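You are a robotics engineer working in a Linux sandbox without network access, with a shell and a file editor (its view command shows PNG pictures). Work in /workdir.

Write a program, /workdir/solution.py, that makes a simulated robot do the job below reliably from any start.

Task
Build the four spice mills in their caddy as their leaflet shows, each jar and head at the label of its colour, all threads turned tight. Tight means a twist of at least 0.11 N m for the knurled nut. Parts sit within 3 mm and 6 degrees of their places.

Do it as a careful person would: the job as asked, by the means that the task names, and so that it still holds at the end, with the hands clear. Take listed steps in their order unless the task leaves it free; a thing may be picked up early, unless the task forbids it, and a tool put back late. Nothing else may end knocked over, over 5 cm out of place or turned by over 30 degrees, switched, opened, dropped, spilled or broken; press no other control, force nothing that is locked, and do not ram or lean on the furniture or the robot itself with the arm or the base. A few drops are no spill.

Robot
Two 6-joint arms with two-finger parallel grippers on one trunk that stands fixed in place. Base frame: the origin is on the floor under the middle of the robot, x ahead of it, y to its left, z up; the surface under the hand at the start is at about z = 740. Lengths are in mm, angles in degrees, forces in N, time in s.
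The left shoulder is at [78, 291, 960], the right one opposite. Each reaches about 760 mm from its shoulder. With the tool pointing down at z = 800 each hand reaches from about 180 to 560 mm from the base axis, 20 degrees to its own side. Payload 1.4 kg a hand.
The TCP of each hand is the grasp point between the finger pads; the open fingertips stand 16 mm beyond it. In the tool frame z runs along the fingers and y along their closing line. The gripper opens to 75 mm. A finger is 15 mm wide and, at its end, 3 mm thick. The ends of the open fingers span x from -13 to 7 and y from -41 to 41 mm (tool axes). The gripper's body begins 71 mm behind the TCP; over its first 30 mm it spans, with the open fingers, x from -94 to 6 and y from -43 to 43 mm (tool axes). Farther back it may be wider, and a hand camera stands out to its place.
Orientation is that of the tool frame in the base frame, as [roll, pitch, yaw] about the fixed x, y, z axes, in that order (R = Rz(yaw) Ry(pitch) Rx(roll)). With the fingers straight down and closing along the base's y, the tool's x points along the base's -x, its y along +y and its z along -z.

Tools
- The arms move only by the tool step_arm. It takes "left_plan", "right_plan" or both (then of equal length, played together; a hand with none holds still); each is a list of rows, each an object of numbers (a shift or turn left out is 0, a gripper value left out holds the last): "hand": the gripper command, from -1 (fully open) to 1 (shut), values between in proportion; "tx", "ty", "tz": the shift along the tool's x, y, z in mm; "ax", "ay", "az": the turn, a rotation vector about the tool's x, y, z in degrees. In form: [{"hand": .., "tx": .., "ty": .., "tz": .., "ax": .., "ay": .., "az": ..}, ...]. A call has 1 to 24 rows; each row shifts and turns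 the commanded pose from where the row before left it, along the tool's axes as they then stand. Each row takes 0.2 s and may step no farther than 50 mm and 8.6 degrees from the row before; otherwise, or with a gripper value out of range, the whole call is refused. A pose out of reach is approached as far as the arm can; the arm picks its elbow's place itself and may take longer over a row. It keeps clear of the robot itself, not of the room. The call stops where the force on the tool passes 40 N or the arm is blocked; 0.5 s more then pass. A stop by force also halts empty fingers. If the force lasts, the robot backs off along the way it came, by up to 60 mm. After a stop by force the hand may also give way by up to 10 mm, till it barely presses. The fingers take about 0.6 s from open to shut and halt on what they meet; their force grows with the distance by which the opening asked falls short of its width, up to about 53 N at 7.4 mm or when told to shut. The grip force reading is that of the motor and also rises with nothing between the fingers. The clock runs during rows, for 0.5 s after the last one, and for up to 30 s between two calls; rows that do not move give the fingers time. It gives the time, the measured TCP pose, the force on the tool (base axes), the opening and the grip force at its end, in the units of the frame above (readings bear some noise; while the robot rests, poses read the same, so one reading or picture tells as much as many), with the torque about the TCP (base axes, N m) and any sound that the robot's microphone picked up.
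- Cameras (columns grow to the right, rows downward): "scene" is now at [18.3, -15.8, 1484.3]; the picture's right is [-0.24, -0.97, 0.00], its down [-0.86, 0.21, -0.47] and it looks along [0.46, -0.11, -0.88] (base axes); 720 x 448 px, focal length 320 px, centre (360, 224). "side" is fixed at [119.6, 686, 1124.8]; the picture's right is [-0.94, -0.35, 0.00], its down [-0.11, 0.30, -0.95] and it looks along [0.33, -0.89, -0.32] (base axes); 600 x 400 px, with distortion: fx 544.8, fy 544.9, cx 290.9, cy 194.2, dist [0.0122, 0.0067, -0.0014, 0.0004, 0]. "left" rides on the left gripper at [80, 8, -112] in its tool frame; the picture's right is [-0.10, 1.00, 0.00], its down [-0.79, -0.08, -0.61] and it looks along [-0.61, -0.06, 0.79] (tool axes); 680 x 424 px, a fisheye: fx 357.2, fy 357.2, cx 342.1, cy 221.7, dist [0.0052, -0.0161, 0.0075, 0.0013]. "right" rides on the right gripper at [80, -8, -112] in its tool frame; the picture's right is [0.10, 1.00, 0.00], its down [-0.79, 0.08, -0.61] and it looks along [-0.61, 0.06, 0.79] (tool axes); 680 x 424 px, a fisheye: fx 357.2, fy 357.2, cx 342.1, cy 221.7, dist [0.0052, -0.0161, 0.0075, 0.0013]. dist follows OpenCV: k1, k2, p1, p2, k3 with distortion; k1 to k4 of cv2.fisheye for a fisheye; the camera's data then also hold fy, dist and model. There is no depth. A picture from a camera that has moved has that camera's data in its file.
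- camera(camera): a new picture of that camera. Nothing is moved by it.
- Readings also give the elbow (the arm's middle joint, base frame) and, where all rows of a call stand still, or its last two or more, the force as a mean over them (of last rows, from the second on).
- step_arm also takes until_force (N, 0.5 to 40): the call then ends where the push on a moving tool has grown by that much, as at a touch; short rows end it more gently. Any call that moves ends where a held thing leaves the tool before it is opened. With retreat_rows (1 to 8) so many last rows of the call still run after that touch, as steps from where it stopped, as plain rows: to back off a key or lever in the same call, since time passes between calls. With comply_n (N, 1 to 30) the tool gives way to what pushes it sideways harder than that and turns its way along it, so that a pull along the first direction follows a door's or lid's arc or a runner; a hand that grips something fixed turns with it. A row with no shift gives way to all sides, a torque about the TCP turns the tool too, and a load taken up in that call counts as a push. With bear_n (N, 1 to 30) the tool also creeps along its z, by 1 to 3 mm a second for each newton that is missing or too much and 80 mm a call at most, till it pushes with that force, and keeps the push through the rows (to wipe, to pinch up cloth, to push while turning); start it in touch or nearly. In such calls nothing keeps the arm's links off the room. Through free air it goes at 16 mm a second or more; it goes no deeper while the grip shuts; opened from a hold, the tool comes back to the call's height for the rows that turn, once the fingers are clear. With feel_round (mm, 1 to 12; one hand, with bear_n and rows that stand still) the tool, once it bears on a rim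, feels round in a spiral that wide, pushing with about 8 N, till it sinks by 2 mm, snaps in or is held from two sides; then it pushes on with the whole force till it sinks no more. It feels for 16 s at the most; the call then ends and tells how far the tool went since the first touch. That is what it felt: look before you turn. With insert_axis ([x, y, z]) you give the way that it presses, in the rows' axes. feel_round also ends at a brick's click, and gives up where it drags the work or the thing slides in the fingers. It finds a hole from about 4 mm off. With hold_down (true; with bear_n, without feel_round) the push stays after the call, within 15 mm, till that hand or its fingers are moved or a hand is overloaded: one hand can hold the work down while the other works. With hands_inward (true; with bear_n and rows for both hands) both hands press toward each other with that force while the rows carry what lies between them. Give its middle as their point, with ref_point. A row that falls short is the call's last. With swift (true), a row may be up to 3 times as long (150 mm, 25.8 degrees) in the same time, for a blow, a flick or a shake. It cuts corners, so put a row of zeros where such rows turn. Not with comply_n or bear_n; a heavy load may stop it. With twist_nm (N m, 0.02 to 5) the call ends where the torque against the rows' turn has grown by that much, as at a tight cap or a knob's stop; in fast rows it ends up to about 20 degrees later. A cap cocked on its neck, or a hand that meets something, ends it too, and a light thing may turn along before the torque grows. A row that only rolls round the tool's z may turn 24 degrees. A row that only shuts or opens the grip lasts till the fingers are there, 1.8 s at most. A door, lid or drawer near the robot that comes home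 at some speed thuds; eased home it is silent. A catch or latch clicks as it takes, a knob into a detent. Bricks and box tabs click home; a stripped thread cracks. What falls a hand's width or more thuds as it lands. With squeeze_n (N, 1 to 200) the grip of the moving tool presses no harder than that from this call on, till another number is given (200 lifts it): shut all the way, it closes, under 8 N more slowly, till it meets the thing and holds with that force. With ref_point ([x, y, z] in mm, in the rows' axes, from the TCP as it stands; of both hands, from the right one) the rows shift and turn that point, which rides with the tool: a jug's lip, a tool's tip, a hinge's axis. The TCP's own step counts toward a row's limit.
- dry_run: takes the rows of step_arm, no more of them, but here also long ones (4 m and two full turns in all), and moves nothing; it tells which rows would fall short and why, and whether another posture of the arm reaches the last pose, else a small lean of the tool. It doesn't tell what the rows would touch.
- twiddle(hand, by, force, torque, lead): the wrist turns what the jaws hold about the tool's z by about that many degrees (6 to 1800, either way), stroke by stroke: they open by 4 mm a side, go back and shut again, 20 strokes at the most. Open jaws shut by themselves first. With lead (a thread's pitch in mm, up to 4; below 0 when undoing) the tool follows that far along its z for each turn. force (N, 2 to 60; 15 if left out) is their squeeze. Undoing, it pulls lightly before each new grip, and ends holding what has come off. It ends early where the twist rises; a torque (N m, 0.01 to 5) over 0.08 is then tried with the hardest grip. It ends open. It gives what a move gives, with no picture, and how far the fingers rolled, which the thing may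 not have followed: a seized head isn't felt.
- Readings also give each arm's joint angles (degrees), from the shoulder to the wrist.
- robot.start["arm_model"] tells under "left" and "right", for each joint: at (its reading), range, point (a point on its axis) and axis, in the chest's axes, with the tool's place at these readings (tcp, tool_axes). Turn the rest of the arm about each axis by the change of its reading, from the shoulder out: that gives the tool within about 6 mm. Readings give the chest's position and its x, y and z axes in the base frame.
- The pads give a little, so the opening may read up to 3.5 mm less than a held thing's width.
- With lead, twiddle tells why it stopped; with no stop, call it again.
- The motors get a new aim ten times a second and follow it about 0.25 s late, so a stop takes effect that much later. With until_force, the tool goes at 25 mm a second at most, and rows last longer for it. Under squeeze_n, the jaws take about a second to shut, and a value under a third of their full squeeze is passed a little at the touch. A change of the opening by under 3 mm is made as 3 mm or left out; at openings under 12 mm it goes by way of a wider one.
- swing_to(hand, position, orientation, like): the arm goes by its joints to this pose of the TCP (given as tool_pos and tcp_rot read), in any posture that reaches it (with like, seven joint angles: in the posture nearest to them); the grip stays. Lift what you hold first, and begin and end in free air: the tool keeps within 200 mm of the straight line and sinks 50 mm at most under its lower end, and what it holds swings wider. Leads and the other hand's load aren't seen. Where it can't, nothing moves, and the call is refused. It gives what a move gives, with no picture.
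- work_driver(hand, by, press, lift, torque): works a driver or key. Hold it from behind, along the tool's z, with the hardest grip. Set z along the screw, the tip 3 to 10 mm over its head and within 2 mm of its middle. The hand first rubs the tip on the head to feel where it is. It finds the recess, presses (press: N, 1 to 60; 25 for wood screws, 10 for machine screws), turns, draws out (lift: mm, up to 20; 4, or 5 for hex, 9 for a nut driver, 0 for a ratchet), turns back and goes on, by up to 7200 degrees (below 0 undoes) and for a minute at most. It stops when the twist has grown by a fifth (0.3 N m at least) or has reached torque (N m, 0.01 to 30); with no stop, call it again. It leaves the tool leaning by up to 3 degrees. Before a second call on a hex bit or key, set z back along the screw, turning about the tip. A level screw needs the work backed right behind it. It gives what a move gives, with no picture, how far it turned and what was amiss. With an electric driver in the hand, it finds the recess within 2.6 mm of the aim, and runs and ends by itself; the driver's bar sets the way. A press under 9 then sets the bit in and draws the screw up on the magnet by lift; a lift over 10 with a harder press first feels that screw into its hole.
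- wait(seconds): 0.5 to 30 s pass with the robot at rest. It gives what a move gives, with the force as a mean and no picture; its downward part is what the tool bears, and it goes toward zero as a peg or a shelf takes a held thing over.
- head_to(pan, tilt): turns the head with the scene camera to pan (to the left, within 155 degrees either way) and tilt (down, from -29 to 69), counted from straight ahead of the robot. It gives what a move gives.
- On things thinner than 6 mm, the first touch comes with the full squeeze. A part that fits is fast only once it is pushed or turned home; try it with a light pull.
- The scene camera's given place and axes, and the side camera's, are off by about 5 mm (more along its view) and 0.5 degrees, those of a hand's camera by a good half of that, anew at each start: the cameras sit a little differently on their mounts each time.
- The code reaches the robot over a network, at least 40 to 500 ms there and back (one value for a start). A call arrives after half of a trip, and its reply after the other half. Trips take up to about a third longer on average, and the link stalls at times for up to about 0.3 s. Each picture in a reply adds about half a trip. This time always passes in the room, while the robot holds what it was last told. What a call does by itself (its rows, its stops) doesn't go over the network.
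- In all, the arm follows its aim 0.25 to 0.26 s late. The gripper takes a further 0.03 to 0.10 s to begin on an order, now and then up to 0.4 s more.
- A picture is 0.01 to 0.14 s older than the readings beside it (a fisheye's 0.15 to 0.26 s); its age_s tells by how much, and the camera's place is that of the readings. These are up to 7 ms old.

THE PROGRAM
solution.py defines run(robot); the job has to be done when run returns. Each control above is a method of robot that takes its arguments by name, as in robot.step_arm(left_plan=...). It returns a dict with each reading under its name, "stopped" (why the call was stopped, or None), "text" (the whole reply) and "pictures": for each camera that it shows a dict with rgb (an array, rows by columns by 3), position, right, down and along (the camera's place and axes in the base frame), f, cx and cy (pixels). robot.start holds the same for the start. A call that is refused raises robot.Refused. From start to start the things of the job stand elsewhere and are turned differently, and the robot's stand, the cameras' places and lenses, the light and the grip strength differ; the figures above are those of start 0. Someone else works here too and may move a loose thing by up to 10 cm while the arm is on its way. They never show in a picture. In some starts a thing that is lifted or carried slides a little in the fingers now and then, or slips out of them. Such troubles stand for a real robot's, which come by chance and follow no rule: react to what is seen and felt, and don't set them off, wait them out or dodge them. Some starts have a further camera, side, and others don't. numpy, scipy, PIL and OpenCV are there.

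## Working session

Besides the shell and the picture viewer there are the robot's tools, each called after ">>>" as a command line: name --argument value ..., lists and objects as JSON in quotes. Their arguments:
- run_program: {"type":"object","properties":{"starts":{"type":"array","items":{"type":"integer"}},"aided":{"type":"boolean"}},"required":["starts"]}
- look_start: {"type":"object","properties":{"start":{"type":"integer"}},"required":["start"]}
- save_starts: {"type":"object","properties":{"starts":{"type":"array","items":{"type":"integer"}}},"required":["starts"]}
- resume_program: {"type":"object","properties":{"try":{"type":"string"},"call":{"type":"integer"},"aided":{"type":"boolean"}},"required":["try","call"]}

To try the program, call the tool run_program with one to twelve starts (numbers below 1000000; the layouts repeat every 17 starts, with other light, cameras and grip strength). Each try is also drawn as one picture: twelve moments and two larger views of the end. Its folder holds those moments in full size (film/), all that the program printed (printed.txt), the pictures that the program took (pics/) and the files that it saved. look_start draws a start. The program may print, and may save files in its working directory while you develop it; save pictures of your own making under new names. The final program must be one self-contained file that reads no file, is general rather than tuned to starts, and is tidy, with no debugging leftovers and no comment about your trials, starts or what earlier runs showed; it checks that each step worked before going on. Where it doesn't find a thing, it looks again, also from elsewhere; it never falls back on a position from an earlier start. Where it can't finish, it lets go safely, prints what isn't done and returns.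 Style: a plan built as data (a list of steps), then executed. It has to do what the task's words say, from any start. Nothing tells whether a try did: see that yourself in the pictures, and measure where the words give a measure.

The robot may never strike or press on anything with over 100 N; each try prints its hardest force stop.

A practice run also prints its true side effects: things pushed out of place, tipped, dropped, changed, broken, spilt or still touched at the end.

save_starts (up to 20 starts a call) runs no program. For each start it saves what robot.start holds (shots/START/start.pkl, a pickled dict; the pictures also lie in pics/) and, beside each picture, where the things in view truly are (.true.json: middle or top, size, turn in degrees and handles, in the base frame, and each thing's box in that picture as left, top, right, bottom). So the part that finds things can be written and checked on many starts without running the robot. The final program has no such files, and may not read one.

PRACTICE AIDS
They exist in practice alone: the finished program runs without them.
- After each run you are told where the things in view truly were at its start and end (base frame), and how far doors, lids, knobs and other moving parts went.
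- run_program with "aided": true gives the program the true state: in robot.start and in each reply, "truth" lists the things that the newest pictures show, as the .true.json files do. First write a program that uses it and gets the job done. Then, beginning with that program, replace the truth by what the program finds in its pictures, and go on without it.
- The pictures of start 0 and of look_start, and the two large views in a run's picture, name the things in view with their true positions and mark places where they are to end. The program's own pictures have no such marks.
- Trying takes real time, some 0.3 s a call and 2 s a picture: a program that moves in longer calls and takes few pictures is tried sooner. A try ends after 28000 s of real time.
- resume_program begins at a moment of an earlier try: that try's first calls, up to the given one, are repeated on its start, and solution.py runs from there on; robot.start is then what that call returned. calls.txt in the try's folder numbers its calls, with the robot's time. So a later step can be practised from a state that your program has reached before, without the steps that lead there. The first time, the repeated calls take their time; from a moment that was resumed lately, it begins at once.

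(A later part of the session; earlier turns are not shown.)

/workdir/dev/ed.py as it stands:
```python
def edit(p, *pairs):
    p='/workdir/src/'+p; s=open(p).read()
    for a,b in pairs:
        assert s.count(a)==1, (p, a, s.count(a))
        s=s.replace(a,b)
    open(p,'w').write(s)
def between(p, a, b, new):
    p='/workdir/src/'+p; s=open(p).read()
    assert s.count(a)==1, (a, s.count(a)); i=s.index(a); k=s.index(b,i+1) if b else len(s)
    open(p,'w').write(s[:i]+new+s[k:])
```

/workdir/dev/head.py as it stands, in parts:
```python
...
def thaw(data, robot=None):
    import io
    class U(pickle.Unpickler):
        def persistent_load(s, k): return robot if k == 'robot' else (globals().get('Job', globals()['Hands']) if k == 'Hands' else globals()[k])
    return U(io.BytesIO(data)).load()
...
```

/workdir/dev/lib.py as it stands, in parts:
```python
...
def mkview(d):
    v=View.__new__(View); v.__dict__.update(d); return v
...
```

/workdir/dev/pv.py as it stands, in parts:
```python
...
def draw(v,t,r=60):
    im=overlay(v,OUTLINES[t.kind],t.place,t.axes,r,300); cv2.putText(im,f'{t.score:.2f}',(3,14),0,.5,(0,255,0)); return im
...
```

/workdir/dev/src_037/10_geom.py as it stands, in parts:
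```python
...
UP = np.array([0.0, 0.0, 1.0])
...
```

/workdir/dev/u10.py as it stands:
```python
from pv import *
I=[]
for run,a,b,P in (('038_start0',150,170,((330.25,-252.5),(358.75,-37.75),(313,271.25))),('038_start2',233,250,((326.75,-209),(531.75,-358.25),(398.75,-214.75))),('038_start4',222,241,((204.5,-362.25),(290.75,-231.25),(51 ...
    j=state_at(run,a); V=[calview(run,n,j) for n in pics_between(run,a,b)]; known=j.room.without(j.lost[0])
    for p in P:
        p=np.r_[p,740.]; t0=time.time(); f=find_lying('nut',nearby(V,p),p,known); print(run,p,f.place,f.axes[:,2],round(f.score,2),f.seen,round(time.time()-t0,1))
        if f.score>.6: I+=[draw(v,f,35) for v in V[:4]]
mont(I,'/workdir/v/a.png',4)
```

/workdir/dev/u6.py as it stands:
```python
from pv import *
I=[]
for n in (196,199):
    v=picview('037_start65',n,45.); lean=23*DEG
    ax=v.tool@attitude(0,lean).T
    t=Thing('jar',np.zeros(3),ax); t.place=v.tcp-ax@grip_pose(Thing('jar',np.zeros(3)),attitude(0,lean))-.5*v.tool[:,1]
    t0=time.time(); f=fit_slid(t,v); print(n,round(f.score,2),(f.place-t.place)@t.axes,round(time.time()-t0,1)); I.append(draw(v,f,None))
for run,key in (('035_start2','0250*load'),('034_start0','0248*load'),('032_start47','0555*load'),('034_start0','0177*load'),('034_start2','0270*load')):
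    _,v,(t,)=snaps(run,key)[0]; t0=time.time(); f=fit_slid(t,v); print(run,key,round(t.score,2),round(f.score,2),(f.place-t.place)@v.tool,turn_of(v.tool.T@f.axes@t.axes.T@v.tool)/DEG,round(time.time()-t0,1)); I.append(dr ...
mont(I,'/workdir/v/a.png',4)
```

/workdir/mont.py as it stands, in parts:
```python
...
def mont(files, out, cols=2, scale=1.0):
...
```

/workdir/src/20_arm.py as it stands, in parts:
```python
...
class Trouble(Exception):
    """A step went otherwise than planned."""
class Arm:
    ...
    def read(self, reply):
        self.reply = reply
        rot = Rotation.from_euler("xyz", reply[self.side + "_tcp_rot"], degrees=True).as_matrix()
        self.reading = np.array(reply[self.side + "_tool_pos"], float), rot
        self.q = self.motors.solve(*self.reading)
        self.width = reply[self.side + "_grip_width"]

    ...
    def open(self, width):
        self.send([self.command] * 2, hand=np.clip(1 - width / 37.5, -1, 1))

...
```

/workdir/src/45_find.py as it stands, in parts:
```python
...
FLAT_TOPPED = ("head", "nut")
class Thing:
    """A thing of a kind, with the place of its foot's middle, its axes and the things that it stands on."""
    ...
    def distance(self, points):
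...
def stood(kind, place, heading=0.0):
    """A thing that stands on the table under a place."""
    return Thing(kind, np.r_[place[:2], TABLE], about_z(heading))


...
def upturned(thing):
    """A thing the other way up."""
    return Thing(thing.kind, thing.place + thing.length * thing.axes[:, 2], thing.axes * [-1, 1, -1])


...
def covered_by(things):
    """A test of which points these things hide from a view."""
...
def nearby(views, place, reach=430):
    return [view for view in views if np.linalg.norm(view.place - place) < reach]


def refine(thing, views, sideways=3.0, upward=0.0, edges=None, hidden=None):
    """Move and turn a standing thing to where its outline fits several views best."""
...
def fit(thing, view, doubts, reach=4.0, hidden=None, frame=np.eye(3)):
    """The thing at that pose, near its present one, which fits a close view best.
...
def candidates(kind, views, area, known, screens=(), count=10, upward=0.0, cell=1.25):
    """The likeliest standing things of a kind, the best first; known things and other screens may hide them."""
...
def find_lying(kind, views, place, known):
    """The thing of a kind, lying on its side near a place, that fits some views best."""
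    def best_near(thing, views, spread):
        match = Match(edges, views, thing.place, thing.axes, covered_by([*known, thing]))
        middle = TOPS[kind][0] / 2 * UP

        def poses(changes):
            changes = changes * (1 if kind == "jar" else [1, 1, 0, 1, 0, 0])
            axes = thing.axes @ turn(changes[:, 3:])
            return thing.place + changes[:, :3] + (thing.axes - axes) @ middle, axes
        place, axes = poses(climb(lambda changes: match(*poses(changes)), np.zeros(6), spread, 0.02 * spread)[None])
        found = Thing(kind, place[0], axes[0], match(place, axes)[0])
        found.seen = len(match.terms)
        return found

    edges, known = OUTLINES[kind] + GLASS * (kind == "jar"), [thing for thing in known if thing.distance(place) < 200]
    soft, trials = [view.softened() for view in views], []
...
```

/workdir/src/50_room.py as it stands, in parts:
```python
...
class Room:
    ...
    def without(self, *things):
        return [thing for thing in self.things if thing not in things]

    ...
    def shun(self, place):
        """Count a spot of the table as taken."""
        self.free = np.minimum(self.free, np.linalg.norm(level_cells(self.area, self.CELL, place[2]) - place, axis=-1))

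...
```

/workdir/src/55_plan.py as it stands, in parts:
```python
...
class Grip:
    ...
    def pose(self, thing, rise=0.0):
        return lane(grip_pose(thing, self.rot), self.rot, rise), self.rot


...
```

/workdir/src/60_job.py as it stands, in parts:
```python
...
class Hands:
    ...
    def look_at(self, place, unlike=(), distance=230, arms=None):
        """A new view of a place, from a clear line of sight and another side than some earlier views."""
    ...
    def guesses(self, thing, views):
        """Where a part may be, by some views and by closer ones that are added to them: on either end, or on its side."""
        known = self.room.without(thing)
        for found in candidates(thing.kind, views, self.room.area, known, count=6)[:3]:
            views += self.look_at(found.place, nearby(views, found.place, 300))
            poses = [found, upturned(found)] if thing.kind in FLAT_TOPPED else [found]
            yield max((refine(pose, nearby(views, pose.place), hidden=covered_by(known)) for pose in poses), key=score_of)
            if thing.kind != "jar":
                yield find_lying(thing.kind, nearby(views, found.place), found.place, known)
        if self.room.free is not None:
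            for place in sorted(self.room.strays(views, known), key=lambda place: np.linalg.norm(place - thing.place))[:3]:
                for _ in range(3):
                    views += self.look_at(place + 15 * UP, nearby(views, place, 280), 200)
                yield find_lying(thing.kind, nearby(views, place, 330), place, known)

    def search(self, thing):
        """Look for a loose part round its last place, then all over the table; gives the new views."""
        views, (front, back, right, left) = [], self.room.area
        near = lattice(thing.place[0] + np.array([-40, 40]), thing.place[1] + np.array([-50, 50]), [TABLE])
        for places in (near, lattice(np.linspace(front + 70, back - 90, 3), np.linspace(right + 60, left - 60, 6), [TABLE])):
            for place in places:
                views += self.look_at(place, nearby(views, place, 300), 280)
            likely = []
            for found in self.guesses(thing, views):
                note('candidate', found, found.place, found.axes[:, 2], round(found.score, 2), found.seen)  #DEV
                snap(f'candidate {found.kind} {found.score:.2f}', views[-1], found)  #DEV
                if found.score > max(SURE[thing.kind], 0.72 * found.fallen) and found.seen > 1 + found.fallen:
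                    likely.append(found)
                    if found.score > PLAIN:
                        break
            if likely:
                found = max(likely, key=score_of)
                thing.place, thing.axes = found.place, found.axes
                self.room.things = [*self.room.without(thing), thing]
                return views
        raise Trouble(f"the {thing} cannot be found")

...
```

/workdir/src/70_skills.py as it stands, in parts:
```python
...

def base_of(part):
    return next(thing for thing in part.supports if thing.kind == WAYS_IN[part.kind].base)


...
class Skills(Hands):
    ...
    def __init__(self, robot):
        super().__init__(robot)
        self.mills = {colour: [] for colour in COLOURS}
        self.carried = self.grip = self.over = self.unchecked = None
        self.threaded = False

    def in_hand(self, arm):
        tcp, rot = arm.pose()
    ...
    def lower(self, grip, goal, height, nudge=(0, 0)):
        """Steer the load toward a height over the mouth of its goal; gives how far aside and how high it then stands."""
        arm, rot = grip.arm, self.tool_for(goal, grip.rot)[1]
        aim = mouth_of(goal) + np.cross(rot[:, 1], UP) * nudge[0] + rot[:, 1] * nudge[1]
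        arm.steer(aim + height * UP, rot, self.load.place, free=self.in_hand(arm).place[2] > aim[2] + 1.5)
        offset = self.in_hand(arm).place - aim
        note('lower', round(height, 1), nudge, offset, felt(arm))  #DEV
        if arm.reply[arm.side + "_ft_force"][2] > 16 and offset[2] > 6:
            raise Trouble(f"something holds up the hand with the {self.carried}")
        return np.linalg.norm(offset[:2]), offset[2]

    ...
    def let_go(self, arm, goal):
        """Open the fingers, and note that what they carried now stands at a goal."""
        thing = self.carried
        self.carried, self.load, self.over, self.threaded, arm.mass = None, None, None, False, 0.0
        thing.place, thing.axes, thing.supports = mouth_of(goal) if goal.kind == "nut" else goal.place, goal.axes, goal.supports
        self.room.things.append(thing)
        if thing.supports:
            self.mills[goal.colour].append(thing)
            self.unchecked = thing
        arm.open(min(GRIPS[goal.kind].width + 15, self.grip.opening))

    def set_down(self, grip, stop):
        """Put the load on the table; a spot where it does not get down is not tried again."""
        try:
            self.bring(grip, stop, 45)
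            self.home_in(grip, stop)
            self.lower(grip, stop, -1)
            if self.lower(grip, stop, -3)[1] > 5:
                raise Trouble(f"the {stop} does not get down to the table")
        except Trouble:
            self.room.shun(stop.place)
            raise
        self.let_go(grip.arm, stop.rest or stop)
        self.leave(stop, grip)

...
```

```bash
cd /workdir/dev; cat > e_.py <<'EOF'
from ed import *
edit('70_skills.py',
('''def base_of(part):''','''class HeldUp(Trouble):
    """The load does not get as far down as it should."""


def base_of(part):'''),
('''        self.threaded = False

    def in_hand''','''        self.threaded = self.held_up = False

    def in_hand'''),
('''raise Trouble(f"something holds up the hand''','''raise HeldUp(f"something holds up the hand'''),
('''raise Trouble(f"the {stop} does not get down to the table")
        except Trouble:
            self.room.shun(stop.place)
            raise
''','''raise HeldUp(f"the {stop} does not get down to the table")
        except Trouble as trouble:
            self.room.shun(stop.place)
            before, self.held_up = self.held_up, isinstance(trouble, HeldUp)
            if not (before and self.held_up):
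                raise
'''),
('''"""Put the load on the table; a spot where it does not get down is not tried again."""''',
 '''"""Put the load on the table. A spot that fails is given up, but a load that is held up at a second one rests there."""'''),
('''        self.carried, self.load, self.over, self.threaded, arm.mass = None, None, None, False, 0.0
''','''        self.carried = self.load = self.over = None
        self.threaded, self.held_up, arm.mass = False, False, 0.0
'''))
EOF
python e_.py; cat > u12.py <<'EOF'
from pv import *
I=[]
for run in sorted(glob.glob('/workdir/runs/038_start*')):
    last=-9
    for f in sorted(glob.glob(run+'/snaps/*spot_[nh]*.pkl')):
        dd,T=thaw(open(f,'rb').read()); t=T[0]; n=int(os.path.basename(f)[:4]); first=n-last>2; last=n
        if not t.lying or not first: continue
        v=mkview(dd); up=stood(t.kind,t.place+t.length/2*t.axes[:,2])
        F=[fit(p,v,(4,4,1,0,0,0),12) for p in (t,up,upturned(up))]
        print(run[14:],n,t.kind,round(t.score,2),[round(x.score,2) for x in F],flush=True)
        if t.kind=='nut': I+=[draw(v,x,30) for x in F]
mont(I[:24],'/workdir/v/a.png',6)
EOF
python u12.py
```

```text
038_start0 112 nut 1.24 [1.24, 0.81, 0.66]
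038_start13 113 nut 0.83 [0.67, 0.72, 1.55]
038_start13 162 nut 1.13 [1.1, 0.64, 0.55]
038_start13 183 nut 1.32 [1.32, 0.97, 0.96]
038_start13 234 head 1.59 [1.59, 0.3, 0.52]
038_start13 292 head 1.46 [1.45, 0.32, 0.35]
038_start13 499 head 1.34 [1.28, 0.34, 0.51]
038_start13 515 head 1.4 [1.41, 0.35, 0.54]
038_start2 108 nut 1.17 [1.14, 0.66, 0.56]
038_start2 167 nut 0.87 [0.61, 0.64, 0.7]
038_start2 413 nut 1.44 [1.44, 0.92, 0.87]
038_start2 568 head 1.57 [1.57, 0.31, 0.38]
038_start4 122 head 1.32 [1.35, 0.37, 0.45]
038_start4 182 head 1.81 [1.75, 0.33, 0.57]
038_start4 410 nut 0.66 [0.58, 0.64, 0.45]
038_start4 415 nut 1.3 [1.29, 0.72, 0.75]
038_start4 566 head 1.3 [1.3, 0.38, 0.49]
038_start7 113 nut 1.15 [1.15, 0.68, 0.62]
038_start7 185 nut 1.1 [1.09, 0.62, 0.55]
038_start7 239 head 1.22 [1.15, 0.43, 0.62]
038_start7 301 head 1.48 [1.39, 0.29, 0.33]
038_start7 1073 nut 0.0 [0.86, 0.57, 0.73]
038_start8 113 nut 0.49 [0.45, 0.18, 0.22]
038_start8 154 nut 0.98 [0.88, 1.48, 1.76]
```

View /workdir/v/a.png

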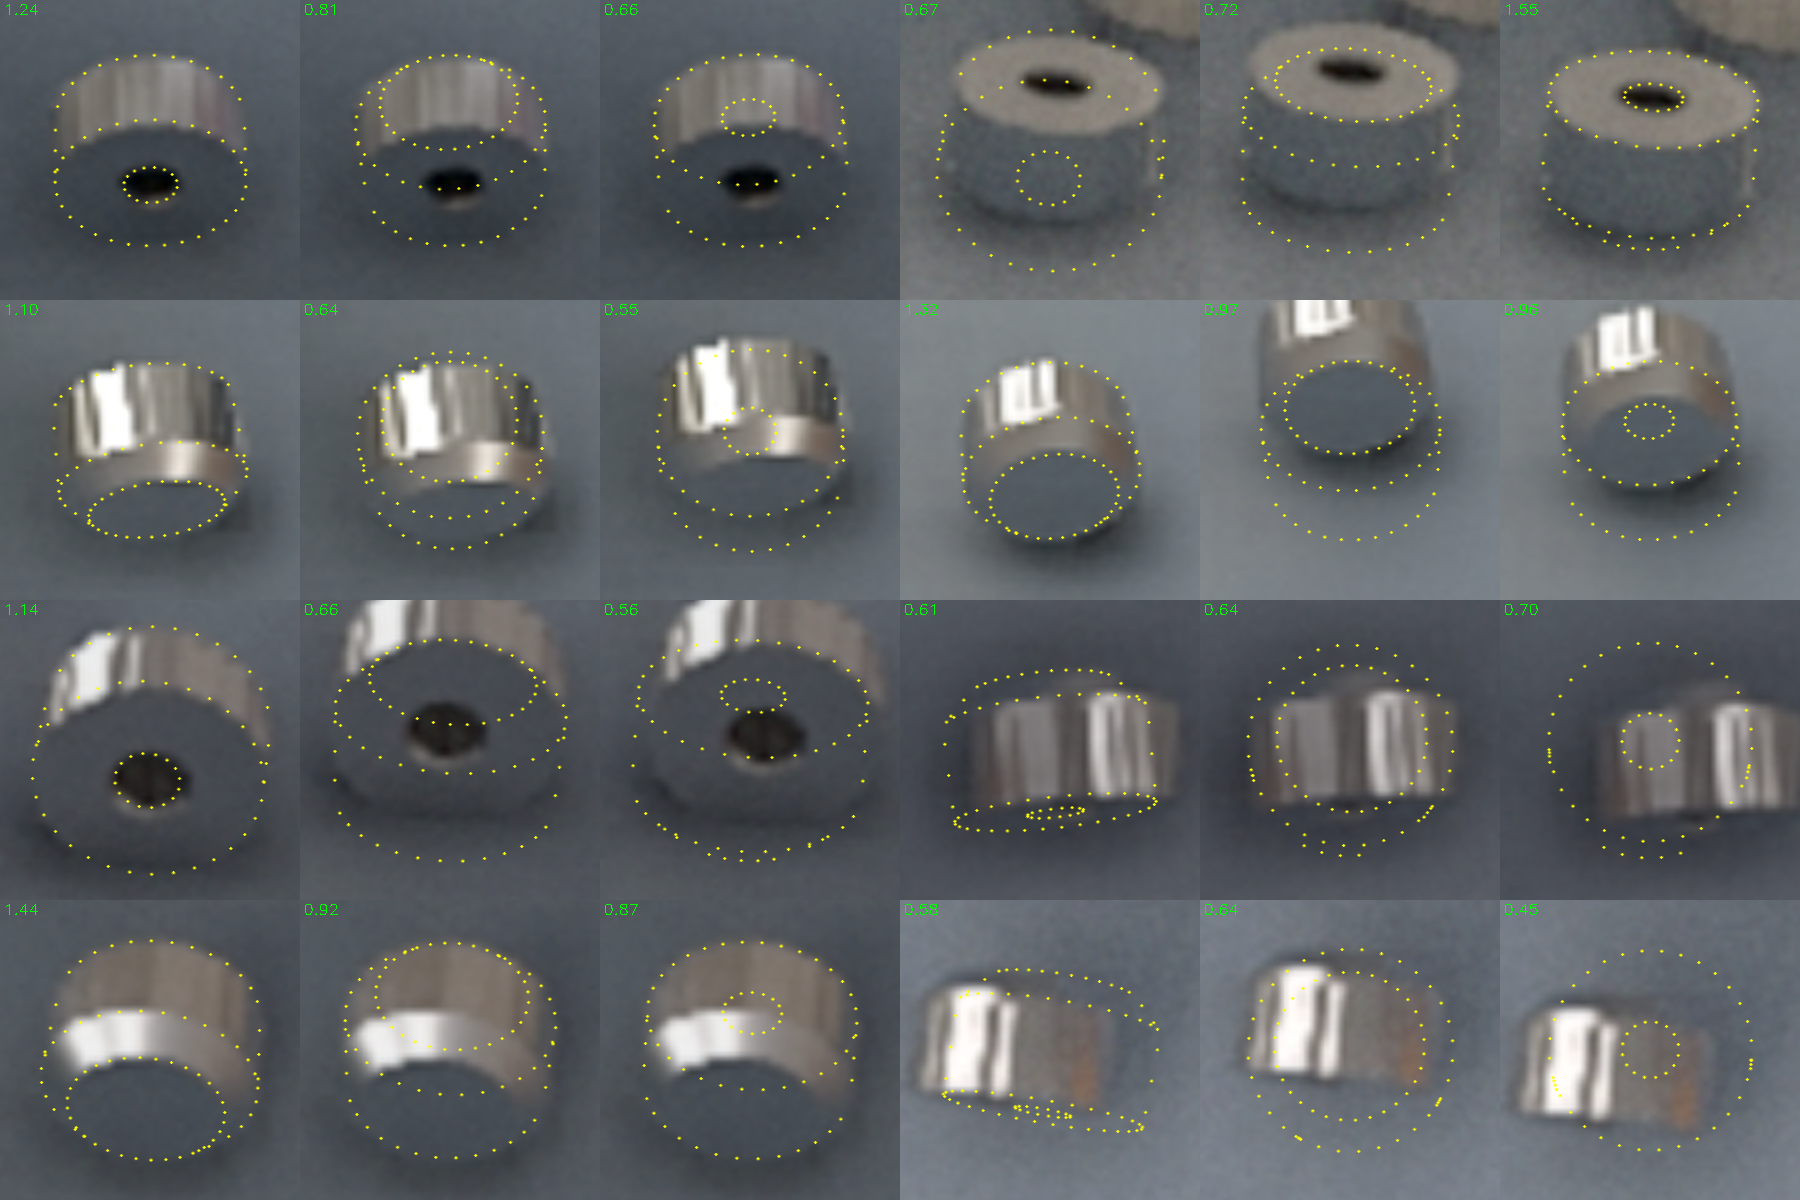

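```bash
cd /workdir/dev; cat > e_.py <<'EOF'
from ed import *
between('60_job.py','        known = self.room.without(thing)\n        for found in candidates(thing.kind','    def search(self',
'''        known = self.room.without(thing)
        standing = candidates(thing.kind, views, self.room.area, known, count=6)[:3]
        for found in standing:
            views += self.look_at(found.place, nearby(views, found.place, 300))
            poses = [found, upturned(found)] if thing.kind in FLAT_TOPPED else [found]
            yield max((refine(pose, nearby(views, pose.place), hidden=covered_by(known)) for pose in poses), key=score_of)
        strays = [] if self.room.free is None else self.room.strays(views, known)
        strays.sort(key=lambda place: np.linalg.norm(place - thing.place))
        for place in strays[:3] + [found.place for found in standing if thing.kind != "jar"]:
            for _ in range(3):
                views += self.look_at(place + 15 * UP, nearby(views, place, 280), 200)
            yield find_lying(thing.kind, nearby(views, place, 330), place, known)

''')
edit('45_find.py',
('''        found = Thing(kind, place[0], axes[0], match(place, axes)[0])
        found.seen = len(match.terms)
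        return found

    edges, known''','''        apart = all(other.distance(place[0] + axes[0] @ middle) > 4 for other in known)
        found = Thing(kind, place[0], axes[0], apart * match(place, axes)[0])
        found.seen = len(match.terms)
        return found

    edges, known'''))
EOF
python e_.py; python u10.py; python u6.py; cd ..; MAIN=dev/m_flip.py ./build.sh
```

```text
038_start0 [ 330.25 -252.5   740.  ] [ 324.54 -266.3   751.  ] [1.   0.07 0.  ] 0.0 3 1.8
038_start0 [358.75 -37.75 740.  ] [356.2  -42.89 751.  ] [0.86 0.5  0.  ] 0.59 6 2.7
038_start0 [313.   271.25 740.  ] [304.   266.71 751.  ] [ 0.3  -0.95  0.  ] 0.0 0 0.3
038_start2 [ 326.75 -209.    740.  ] [ 315.86 -190.83  751.  ] [ 0.35 -0.94  0.  ] 0.65 2 1.3
038_start2 [ 531.75 -358.25  740.  ] [ 531.31 -361.09  751.  ] [-1.   -0.09  0.  ] 0.45 6 2.4
038_start2 [ 398.75 -214.75  740.  ] [ 381.37 -199.01  751.  ] [ 0.34 -0.94  0.  ] 0.51 2 1.2
038_start4 [ 204.5  -362.25  740.  ] [ 209.94 -349.98  751.  ] [-0.96 -0.26  0.  ] 0.36 3 1.6
038_start4 [ 290.75 -231.25  740.  ] [ 294.99 -226.37  751.  ] [-0.47 -0.88  0.  ] 0.86 5 2.4
038_start4 [ 516.25 -411.    740.  ] [ 538.17 -405.52  751.  ] [-0.4   0.92  0.  ] 0.29 3 1.3
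038_start7 [ 310.5  -102.75  740.  ] [ 312.95 -108.94  751.  ] [-0.45  0.89  0.  ] 0.64 5 2.5
038_start7 [461.    64.75 740.  ] [462.93  63.38 751.  ] [0.3  0.95 0.  ] 0.45 2 0.9
038_start7 [388.25  69.   740.  ] [398.65  71.42 751.  ] [-0.48 -0.87  0.  ] 0.43 2 1.1
196 1.22 [-18.63   0.18 -23.91] 2.8
199 1.35 [-17.3    0.11 -26.22] 2.8
035_start2 0250*load 0.71 0.8 [22.98 -0.04  8.12] [-0.09 15.83 -0.01] 2.4
034_start0 0248*load 1.35 0.81 [-5.27  0.01  3.63] [ 0.03 -4.11 -0.  ] 2.2
032_start47 0555*load 1.38 1.4 [0.03 0.09 0.07] [0.03 0.28 0.  ] 0.4
034_start0 0177*load 1.27 0.84 [16.51 -0.08 -6.79] [0.01 7.74 0.  ] 0.2
034_start2 0270*load 1.82 0.0 [ 3.96  0.   -3.  ] [-0. 12. -0.] 0.2
```

>>> run_program --starts '[0,2,4,7,8,13]'

```text
start 0: the program ran to its end; ended at 1127 s after 519 calls; force stops 0; side effects: none; picture: runs/039_start0/film.png
truly, at the start (base frame, mm): sea salt mill jar middle [302.0, 121.0, 800.0], turned 19.0 degrees; grinding ring middle [317.0, -74.0, 748.0], turned 53.0 degrees; grinding cone middle [381.0, 158.0, 753.0], turned 89.0 degrees; blue mill head middle [507.0, -449.0, 755.0], turned 173.0 degrees; pink salt mill jar middle [440.0, 61.0, 800.0], turned 29.0 degrees; grinding ring middle [293.0, -205.0, 748.0], turned 17.0 degrees; grinding cone middle [387.0, -94.0, 753.0], turned -2.0 degrees; red mill head middle [327.0, -434.0, 755.0], turned -162.0 degrees; pepper mill jar middle [486.0, 155.0, 800.0], turned 94.0 degrees; grinding ring middle [366.0, -200.0, 748.0], turned -107.0 degrees; grinding cone middle [383.0, -154.0, 753.0], turned -85.0 degrees; black mill head middle [300.0, -509.0, 755.0], turned -161.0 degrees; dill seed mill jar middle [315.0, 30.0, 800.0], turned -5.0 degrees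; grinding ring middle [351.0, -328.0, 748.0], turned 72.0 degrees; grinding cone middle [345.0, -263.0, 753.0], turned -92.0 degrees; green mill head middle [433.0, -404.0, 755.0], turned -177.0 degrees
truly, at the end (base frame, mm): sea salt mill jar middle [302.0, 121.0, 800.0], turned 19.0 degrees; grinding ring middle [396.0, -389.0, 748.0], turned -2.0 degrees; grinding cone middle [381.0, 158.0, 753.0], turned 89.0 degrees; blue mill head middle [507.0, -449.0, 755.0], turned 173.0 degrees; pink salt mill jar middle [439.0, 62.0, 800.0], turned 29.0 degrees; grinding ring middle [293.0, -205.0, 748.0], turned 17.0 degrees; grinding cone middle [387.0, -94.0, 753.0], turned -2.0 degrees; red mill head middle [479.0, -391.0, 755.0], turned -130.0 degrees; pepper mill jar middle [486.0, 155.0, 800.0], turned 94.0 degrees; grinding ring middle [366.0, -200.0, 748.0], turned -107.0 degrees; grinding cone middle [383.0, -154.0, 753.0], turned -85.0 degrees; black mill head middle [300.0, -509.0, 755.0], turned -161.0 degrees; dill seed mill jar middle [315.0, 30.0, 800.0], turned -5.0 degrees; grinding ring middle [351.0, -328.0, 748.0], turned 72.0 degrees; grinding cone middle [342.0, -270.0, 753.0], turned -95.0 degrees; green mill head middle [393.0, -284.0, 755.0], turned 175.0 degrees
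once: test
stood nut
once: test
stood head
once: test
stood nut
once: test
stood ring
once: test
stood head
the red jar slid in the fingers and was put back

start 2: the program ran to its end; ended at 1429 s after 585 calls; force stops 0; side effects: none; picture: runs/039_start2/film.png
truly, at the start (base frame, mm): sea salt mill jar middle [369.0, 230.0, 800.0], turned -165.0 degrees; grinding ring middle [497.0, 143.0, 748.0], turned -157.0 degrees; grinding cone middle [538.0, 33.0, 753.0], turned -177.0 degrees; blue mill head middle [450.0, -376.0, 755.0], turned 143.0 degrees; pink salt mill jar middle [411.0, 152.0, 800.0], turned 157.0 degrees; grinding ring middle [320.0, -44.0, 748.0], turned 82.0 degrees; grinding cone middle [314.0, 9.0, 753.0], turned -162.0 degrees; red mill head middle [345.0, -249.0, 755.0], turned -139.0 degrees; pepper mill jar middle [551.0, 221.0, 800.0], turned 40.0 degrees; grinding ring middle [278.0, 204.0, 748.0], turned 2.0 degrees; grinding cone middle [374.0, 73.0, 753.0], turned -110.0 degrees; black mill head middle [333.0, -391.0, 755.0], turned 69.0 degrees; dill seed mill jar middle [303.0, 73.0, 800.0], turned -88.0 degrees; grinding ring middle [385.0, -177.0, 748.0], turned -67.0 degrees; grinding cone middle [317.0, -176.0, 753.0], turned -3.0 degrees; green mill head middle [470.0, -295.0, 755.0], turned -81.0 degrees
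truly, at the end (base frame, mm): sea salt mill jar middle [369.0, 230.0, 800.0], turned -165.0 degrees; grinding ring middle [497.0, 143.0, 748.0], turned -157.0 degrees; grinding cone middle [538.0, 33.0, 753.0], turned -177.0 degrees; blue mill head middle [450.0, -376.0, 755.0], turned 143.0 degrees; pink salt mill jar middle [411.0, 152.0, 800.0], turned 157.0 degrees; grinding ring middle [320.0, -44.0, 748.0], turned 82.0 degrees; grinding cone middle [314.0, 9.0, 753.0], turned -162.0 degrees; red mill head middle [386.0, -304.0, 755.0], turned -140.0 degrees; pepper mill jar middle [551.0, 221.0, 800.0], turned 40.0 degrees; grinding ring middle [278.0, 204.0, 748.0], turned 2.0 degrees; grinding cone middle [374.0, 73.0, 753.0], turned -110.0 degrees; black mill head middle [333.0, -391.0, 755.0], turned 69.0 degrees; dill seed mill jar middle [303.0, 73.0, 800.0], turned -88.0 degrees; grinding ring middle [385.0, -177.0, 748.0], turned -67.0 degrees; grinding cone middle [317.0, -176.0, 753.0], turned -3.0 degrees; green mill head middle [470.0, -295.0, 755.0], turned -81.0 degrees
once: test
stood nut
tip failed head the red head is not where it was
once: test
stood head
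once: test
once: the nut cannot be found
once: there is no way to stand the nut on the table
once: there is no way to stand the nut on the table
once: there is no way to stand the nut on the table
once: there is no way to stand the nut on the table
once: there is no way to stand the nut on the table
FAILED nut there is no way to stand the nut on the table

start 4: the program ran to its end; ended at 1007 s after 388 calls; force stops 0; side effects: none; picture: runs/039_start4/film.png
truly, at the start (base frame, mm): sea salt mill jar middle [316.0, 284.0, 800.0], turned -82.0 degrees; grinding ring middle [385.0, 291.0, 748.0], turned -137.0 degrees; grinding cone middle [248.0, 294.0, 753.0], turned -148.0 degrees; blue mill head middle [478.0, -317.0, 755.0], turned 157.0 degrees; pink salt mill jar middle [436.0, 175.0, 800.0], turned -95.0 degrees; grinding ring middle [268.0, -96.0, 748.0], turned -115.0 degrees; grinding cone middle [236.0, 245.0, 753.0], turned 98.0 degrees; red mill head middle [307.0, -225.0, 755.0], turned -88.0 degrees; pepper mill jar middle [519.0, 289.0, 800.0], turned -60.0 degrees; grinding ring middle [288.0, -14.0, 748.0], turned 128.0 degrees; grinding cone middle [317.0, 93.0, 753.0], turned -103.0 degrees; black mill head middle [285.0, -323.0, 755.0], turned 49.0 degrees; dill seed mill jar middle [297.0, 195.0, 800.0], turned -72.0 degrees; grinding ring middle [338.0, -105.0, 748.0], turned -84.0 degrees; grinding cone middle [335.0, -158.0, 753.0], turned 166.0 degrees; green mill head middle [390.0, -293.0, 755.0], turned -109.0 degrees
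truly, at the end (base frame, mm): sea salt mill jar middle [316.0, 284.0, 800.0], turned -82.0 degrees; grinding ring middle [385.0, 291.0, 748.0], turned -137.0 degrees; grinding cone middle [248.0, 294.0, 753.0], turned -148.0 degrees; blue mill head middle [478.0, -317.0, 755.0], turned 157.0 degrees; pink salt mill jar middle [436.0, 175.0, 800.0], turned -95.0 degrees; grinding ring middle [268.0, -96.0, 748.0], turned -115.0 degrees; grinding cone middle [236.0, 245.0, 753.0], turned 98.0 degrees; red mill head middle [266.0, 45.0, 755.0], turned -21.0 degrees; pepper mill jar middle [519.0, 289.0, 800.0], turned -60.0 degrees; grinding ring middle [318.0, -36.0, 748.0], turned -65.0 degrees; grinding cone middle [317.0, 93.0, 753.0], turned -103.0 degrees; black mill head middle [285.0, -323.0, 755.0], turned 49.0 degrees; dill seed mill jar middle [297.0, 195.0, 800.0], turned -72.0 degrees; grinding ring middle [338.0, -105.0, 748.0], turned -84.0 degrees; grinding cone middle [335.0, -158.0, 753.0], turned 166.0 degrees; green mill head middle [396.0, -243.0, 755.0], turned -116.0 degrees
tip failed nut no way to tip
once: test
stood nut
once: test
stood head
tip failed nut the nut is not where it was
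once: test
stood nut
once: test
stood ring
once: test
stood head
the blue jar slid in the fingers and was put back

start 7: the program ran to its end; ended at 1213 s after 537 calls; force stops 0; side effects: none; picture: runs/039_start7/film.png
truly, at the start (base frame, mm): sea salt mill jar middle [295.0, 196.0, 800.0], turned -137.0 degrees; grinding ring middle [377.0, -160.0, 748.0], turned -5.0 degrees; grinding cone middle [530.0, 168.0, 753.0], turned 139.0 degrees; blue mill head middle [613.0, -415.0, 755.0], turned -100.0 degrees; pink salt mill jar middle [528.0, 102.0, 800.0], turned -168.0 degrees; grinding ring middle [459.0, 102.0, 748.0], turned 60.0 degrees; grinding cone middle [290.0, -176.0, 753.0], turned -180.0 degrees; red mill head middle [276.0, -356.0, 755.0], turned -8.0 degrees; pepper mill jar middle [635.0, 143.0, 800.0], turned -9.0 degrees; grinding ring middle [338.0, -305.0, 748.0], turned -172.0 degrees; grinding cone middle [541.0, -134.0, 753.0], turned 103.0 degrees; black mill head middle [321.0, -437.0, 755.0], turned 112.0 degrees; dill seed mill jar middle [369.0, 104.0, 800.0], turned 120.0 degrees; grinding ring middle [380.0, -253.0, 748.0], turned 93.0 degrees; grinding cone middle [306.0, -236.0, 753.0], turned 22.0 degrees; green mill head middle [436.0, -352.0, 755.0], turned -50.0 degrees
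truly, at the end (base frame, mm): sea salt mill jar middle [294.0, 196.0, 800.0], turned -138.0 degrees; grinding ring middle [377.0, -160.0, 748.0], turned -5.0 degrees; grinding cone middle [530.0, 168.0, 753.0], turned 139.0 degrees; blue mill head middle [613.0, -415.0, 755.0], turned -100.0 degrees; pink salt mill jar middle [528.0, 102.0, 800.0], turned -168.0 degrees; grinding ring middle [471.0, 109.0, 748.0], turned 55.0 degrees; grinding cone middle [290.0, -176.0, 753.0], turned -180.0 degrees; red mill head middle [276.0, -356.0, 755.0], turned -8.0 degrees; pepper mill jar middle [635.0, 143.0, 800.0], turned -9.0 degrees; grinding ring middle [338.0, -305.0, 748.0], turned -172.0 degrees; grinding cone middle [541.0, -134.0, 753.0], turned 103.0 degrees; black mill head middle [321.0, -437.0, 755.0], turned 112.0 degrees; dill seed mill jar middle [369.0, 104.0, 800.0], turned 120.0 degrees; grinding ring middle [380.0, -253.0, 748.0], turned 93.0 degrees; grinding cone middle [306.0, -236.0, 753.0], turned 22.0 degrees; green mill head middle [359.0, -371.0, 755.0], turned 67.0 degrees
tip failed nut the fingers did not get hold of the nut
once: test
stood nut
once: test
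stood head
once: test
stood nut
tip failed ring the fingers did not get hold of the ring
once: test
stood ring
once: test
stood head
the blue jar slid in the fingers and was put back

start 8: the program ran to its end; ended at 707 s after 320 calls; force stops 0; side effects: none; picture: runs/039_start8/film.png
truly, at the start (base frame, mm): sea salt mill jar middle [302.0, 111.0, 800.0], turned -84.0 degrees; grinding ring middle [321.0, 217.0, 748.0], turned 81.0 degrees; grinding cone middle [431.0, 180.0, 753.0], turned -174.0 degrees; blue mill head middle [480.0, -359.0, 755.0], turned 22.0 degrees; pink salt mill jar middle [446.0, 123.0, 800.0], turned -99.0 degrees; grinding ring middle [248.0, 211.0, 748.0], turned 30.0 degrees; grinding cone middle [327.0, -343.0, 753.0], turned -36.0 degrees; red mill head middle [285.0, -292.0, 755.0], turned -90.0 degrees; pepper mill jar middle [503.0, 203.0, 800.0], turned -77.0 degrees; grinding ring middle [249.0, -150.0, 748.0], turned 178.0 degrees; grinding cone middle [488.0, 38.0, 753.0], turned 105.0 degrees; black mill head middle [256.0, -358.0, 755.0], turned 100.0 degrees; dill seed mill jar middle [294.0, 38.0, 800.0], turned -2.0 degrees; grinding ring middle [320.0, -172.0, 748.0], turned -85.0 degrees; grinding cone middle [293.0, -31.0, 753.0], turned 115.0 degrees; green mill head middle [348.0, -282.0, 755.0], turned 10.0 degrees
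truly, at the end (base frame, mm): sea salt mill jar middle [302.0, 111.0, 800.0], turned -84.0 degrees; grinding ring middle [321.0, 217.0, 748.0], turned 81.0 degrees; grinding cone middle [431.0, 180.0, 753.0], turned -174.0 degrees; blue mill head middle [480.0, -359.0, 755.0], turned 22.0 degrees; pink salt mill jar middle [445.0, 123.0, 800.0], turned -100.0 degrees; grinding ring middle [248.0, 211.0, 748.0], turned 30.0 degrees; grinding cone middle [327.0, -343.0, 753.0], turned -36.0 degrees; red mill head middle [285.0, -292.0, 755.0], turned -90.0 degrees; pepper mill jar middle [503.0, 203.0, 800.0], turned -77.0 degrees; grinding ring middle [249.0, -150.0, 748.0], turned 178.0 degrees; grinding cone middle [488.0, 38.0, 753.0], turned 105.0 degrees; black mill head middle [256.0, -358.0, 755.0], turned 100.0 degrees; dill seed mill jar middle [294.0, 38.0, 800.0], turned -2.0 degrees; grinding ring middle [407.0, 263.0, 748.0], turned -25.0 degrees; grinding cone middle [293.0, -31.0, 753.0], turned 115.0 degrees; green mill head middle [348.0, -282.0, 755.0], turned 10.0 degrees
tip failed nut the nut rests on another side
once: test
stood nut
tip failed head no way to tip
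once: test
stood head
tip failed nut no way to tip
once: test
stood nut
tip failed ring the ring does not get down to the table
once: test
stood ring
tip failed head no way to tip
once: test
stood head
the red jar slid in the fingers and was put back

start 13: the program ran to its end; ended at 1253 s after 547 calls; force stops 0; side effects: none; picture: runs/039_start13/film.png
truly, at the start (base frame, mm): sea salt mill jar middle [327.0, 194.0, 800.0], turned -111.0 degrees; grinding ring middle [632.0, 240.0, 748.0], turned -9.0 degrees; grinding cone middle [540.0, -83.0, 753.0], turned 27.0 degrees; blue mill head middle [564.0, -415.0, 755.0], turned -89.0 degrees; pink salt mill jar middle [445.0, 77.0, 800.0], turned -57.0 degrees; grinding ring middle [294.0, 62.0, 748.0], turned 54.0 degrees; grinding cone middle [453.0, 199.0, 753.0], turned -161.0 degrees; red mill head middle [317.0, -276.0, 755.0], turned -171.0 degrees; pepper mill jar middle [484.0, 147.0, 800.0], turned -1.0 degrees; grinding ring middle [338.0, -181.0, 748.0], turned -62.0 degrees; grinding cone middle [352.0, 11.0, 753.0], turned -97.0 degrees; black mill head middle [323.0, -357.0, 755.0], turned -65.0 degrees; dill seed mill jar middle [365.0, 102.0, 800.0], turned -80.0 degrees; grinding ring middle [442.0, -412.0, 748.0], turned 104.0 degrees; grinding cone middle [355.0, -95.0, 753.0], turned -143.0 degrees; green mill head middle [413.0, -344.0, 755.0], turned 58.0 degrees
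truly, at the end (base frame, mm): sea salt mill jar middle [324.0, 195.0, 800.0], turned -111.0 degrees; grinding ring middle [632.0, 240.0, 748.0], turned -9.0 degrees; grinding cone middle [540.0, -83.0, 753.0], turned 27.0 degrees; blue mill head middle [564.0, -415.0, 755.0], turned -89.0 degrees; pink salt mill jar middle [445.0, 77.0, 800.0], turned -57.0 degrees; grinding ring middle [372.0, -37.0, 748.0], turned -45.0 degrees; grinding cone middle [453.0, 199.0, 753.0], turned -161.0 degrees; red mill head middle [301.0, -246.0, 755.0], turned -139.0 degrees; pepper mill jar middle [484.0, 147.0, 800.0], turned -1.0 degrees; grinding ring middle [338.0, -181.0, 748.0], turned -62.0 degrees; grinding cone middle [352.0, 11.0, 753.0], turned -97.0 degrees; black mill head middle [323.0, -357.0, 755.0], turned -65.0 degrees; dill seed mill jar middle [365.0, 102.0, 800.0], turned -80.0 degrees; grinding ring middle [442.0, -412.0, 748.0], turned 104.0 degrees; grinding cone middle [355.0, -95.0, 753.0], turned -143.0 degrees; green mill head middle [301.0, 78.0, 755.0], turned 145.0 degrees
tip failed nut the nut rests on another side
once: test
stood nut
once: test
stood head
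tip failed nut the nut is out of sight
once: test
stood nut
once: test
stood ring
once: test
stood head
the blue jar slid in the fingers and was put back
```

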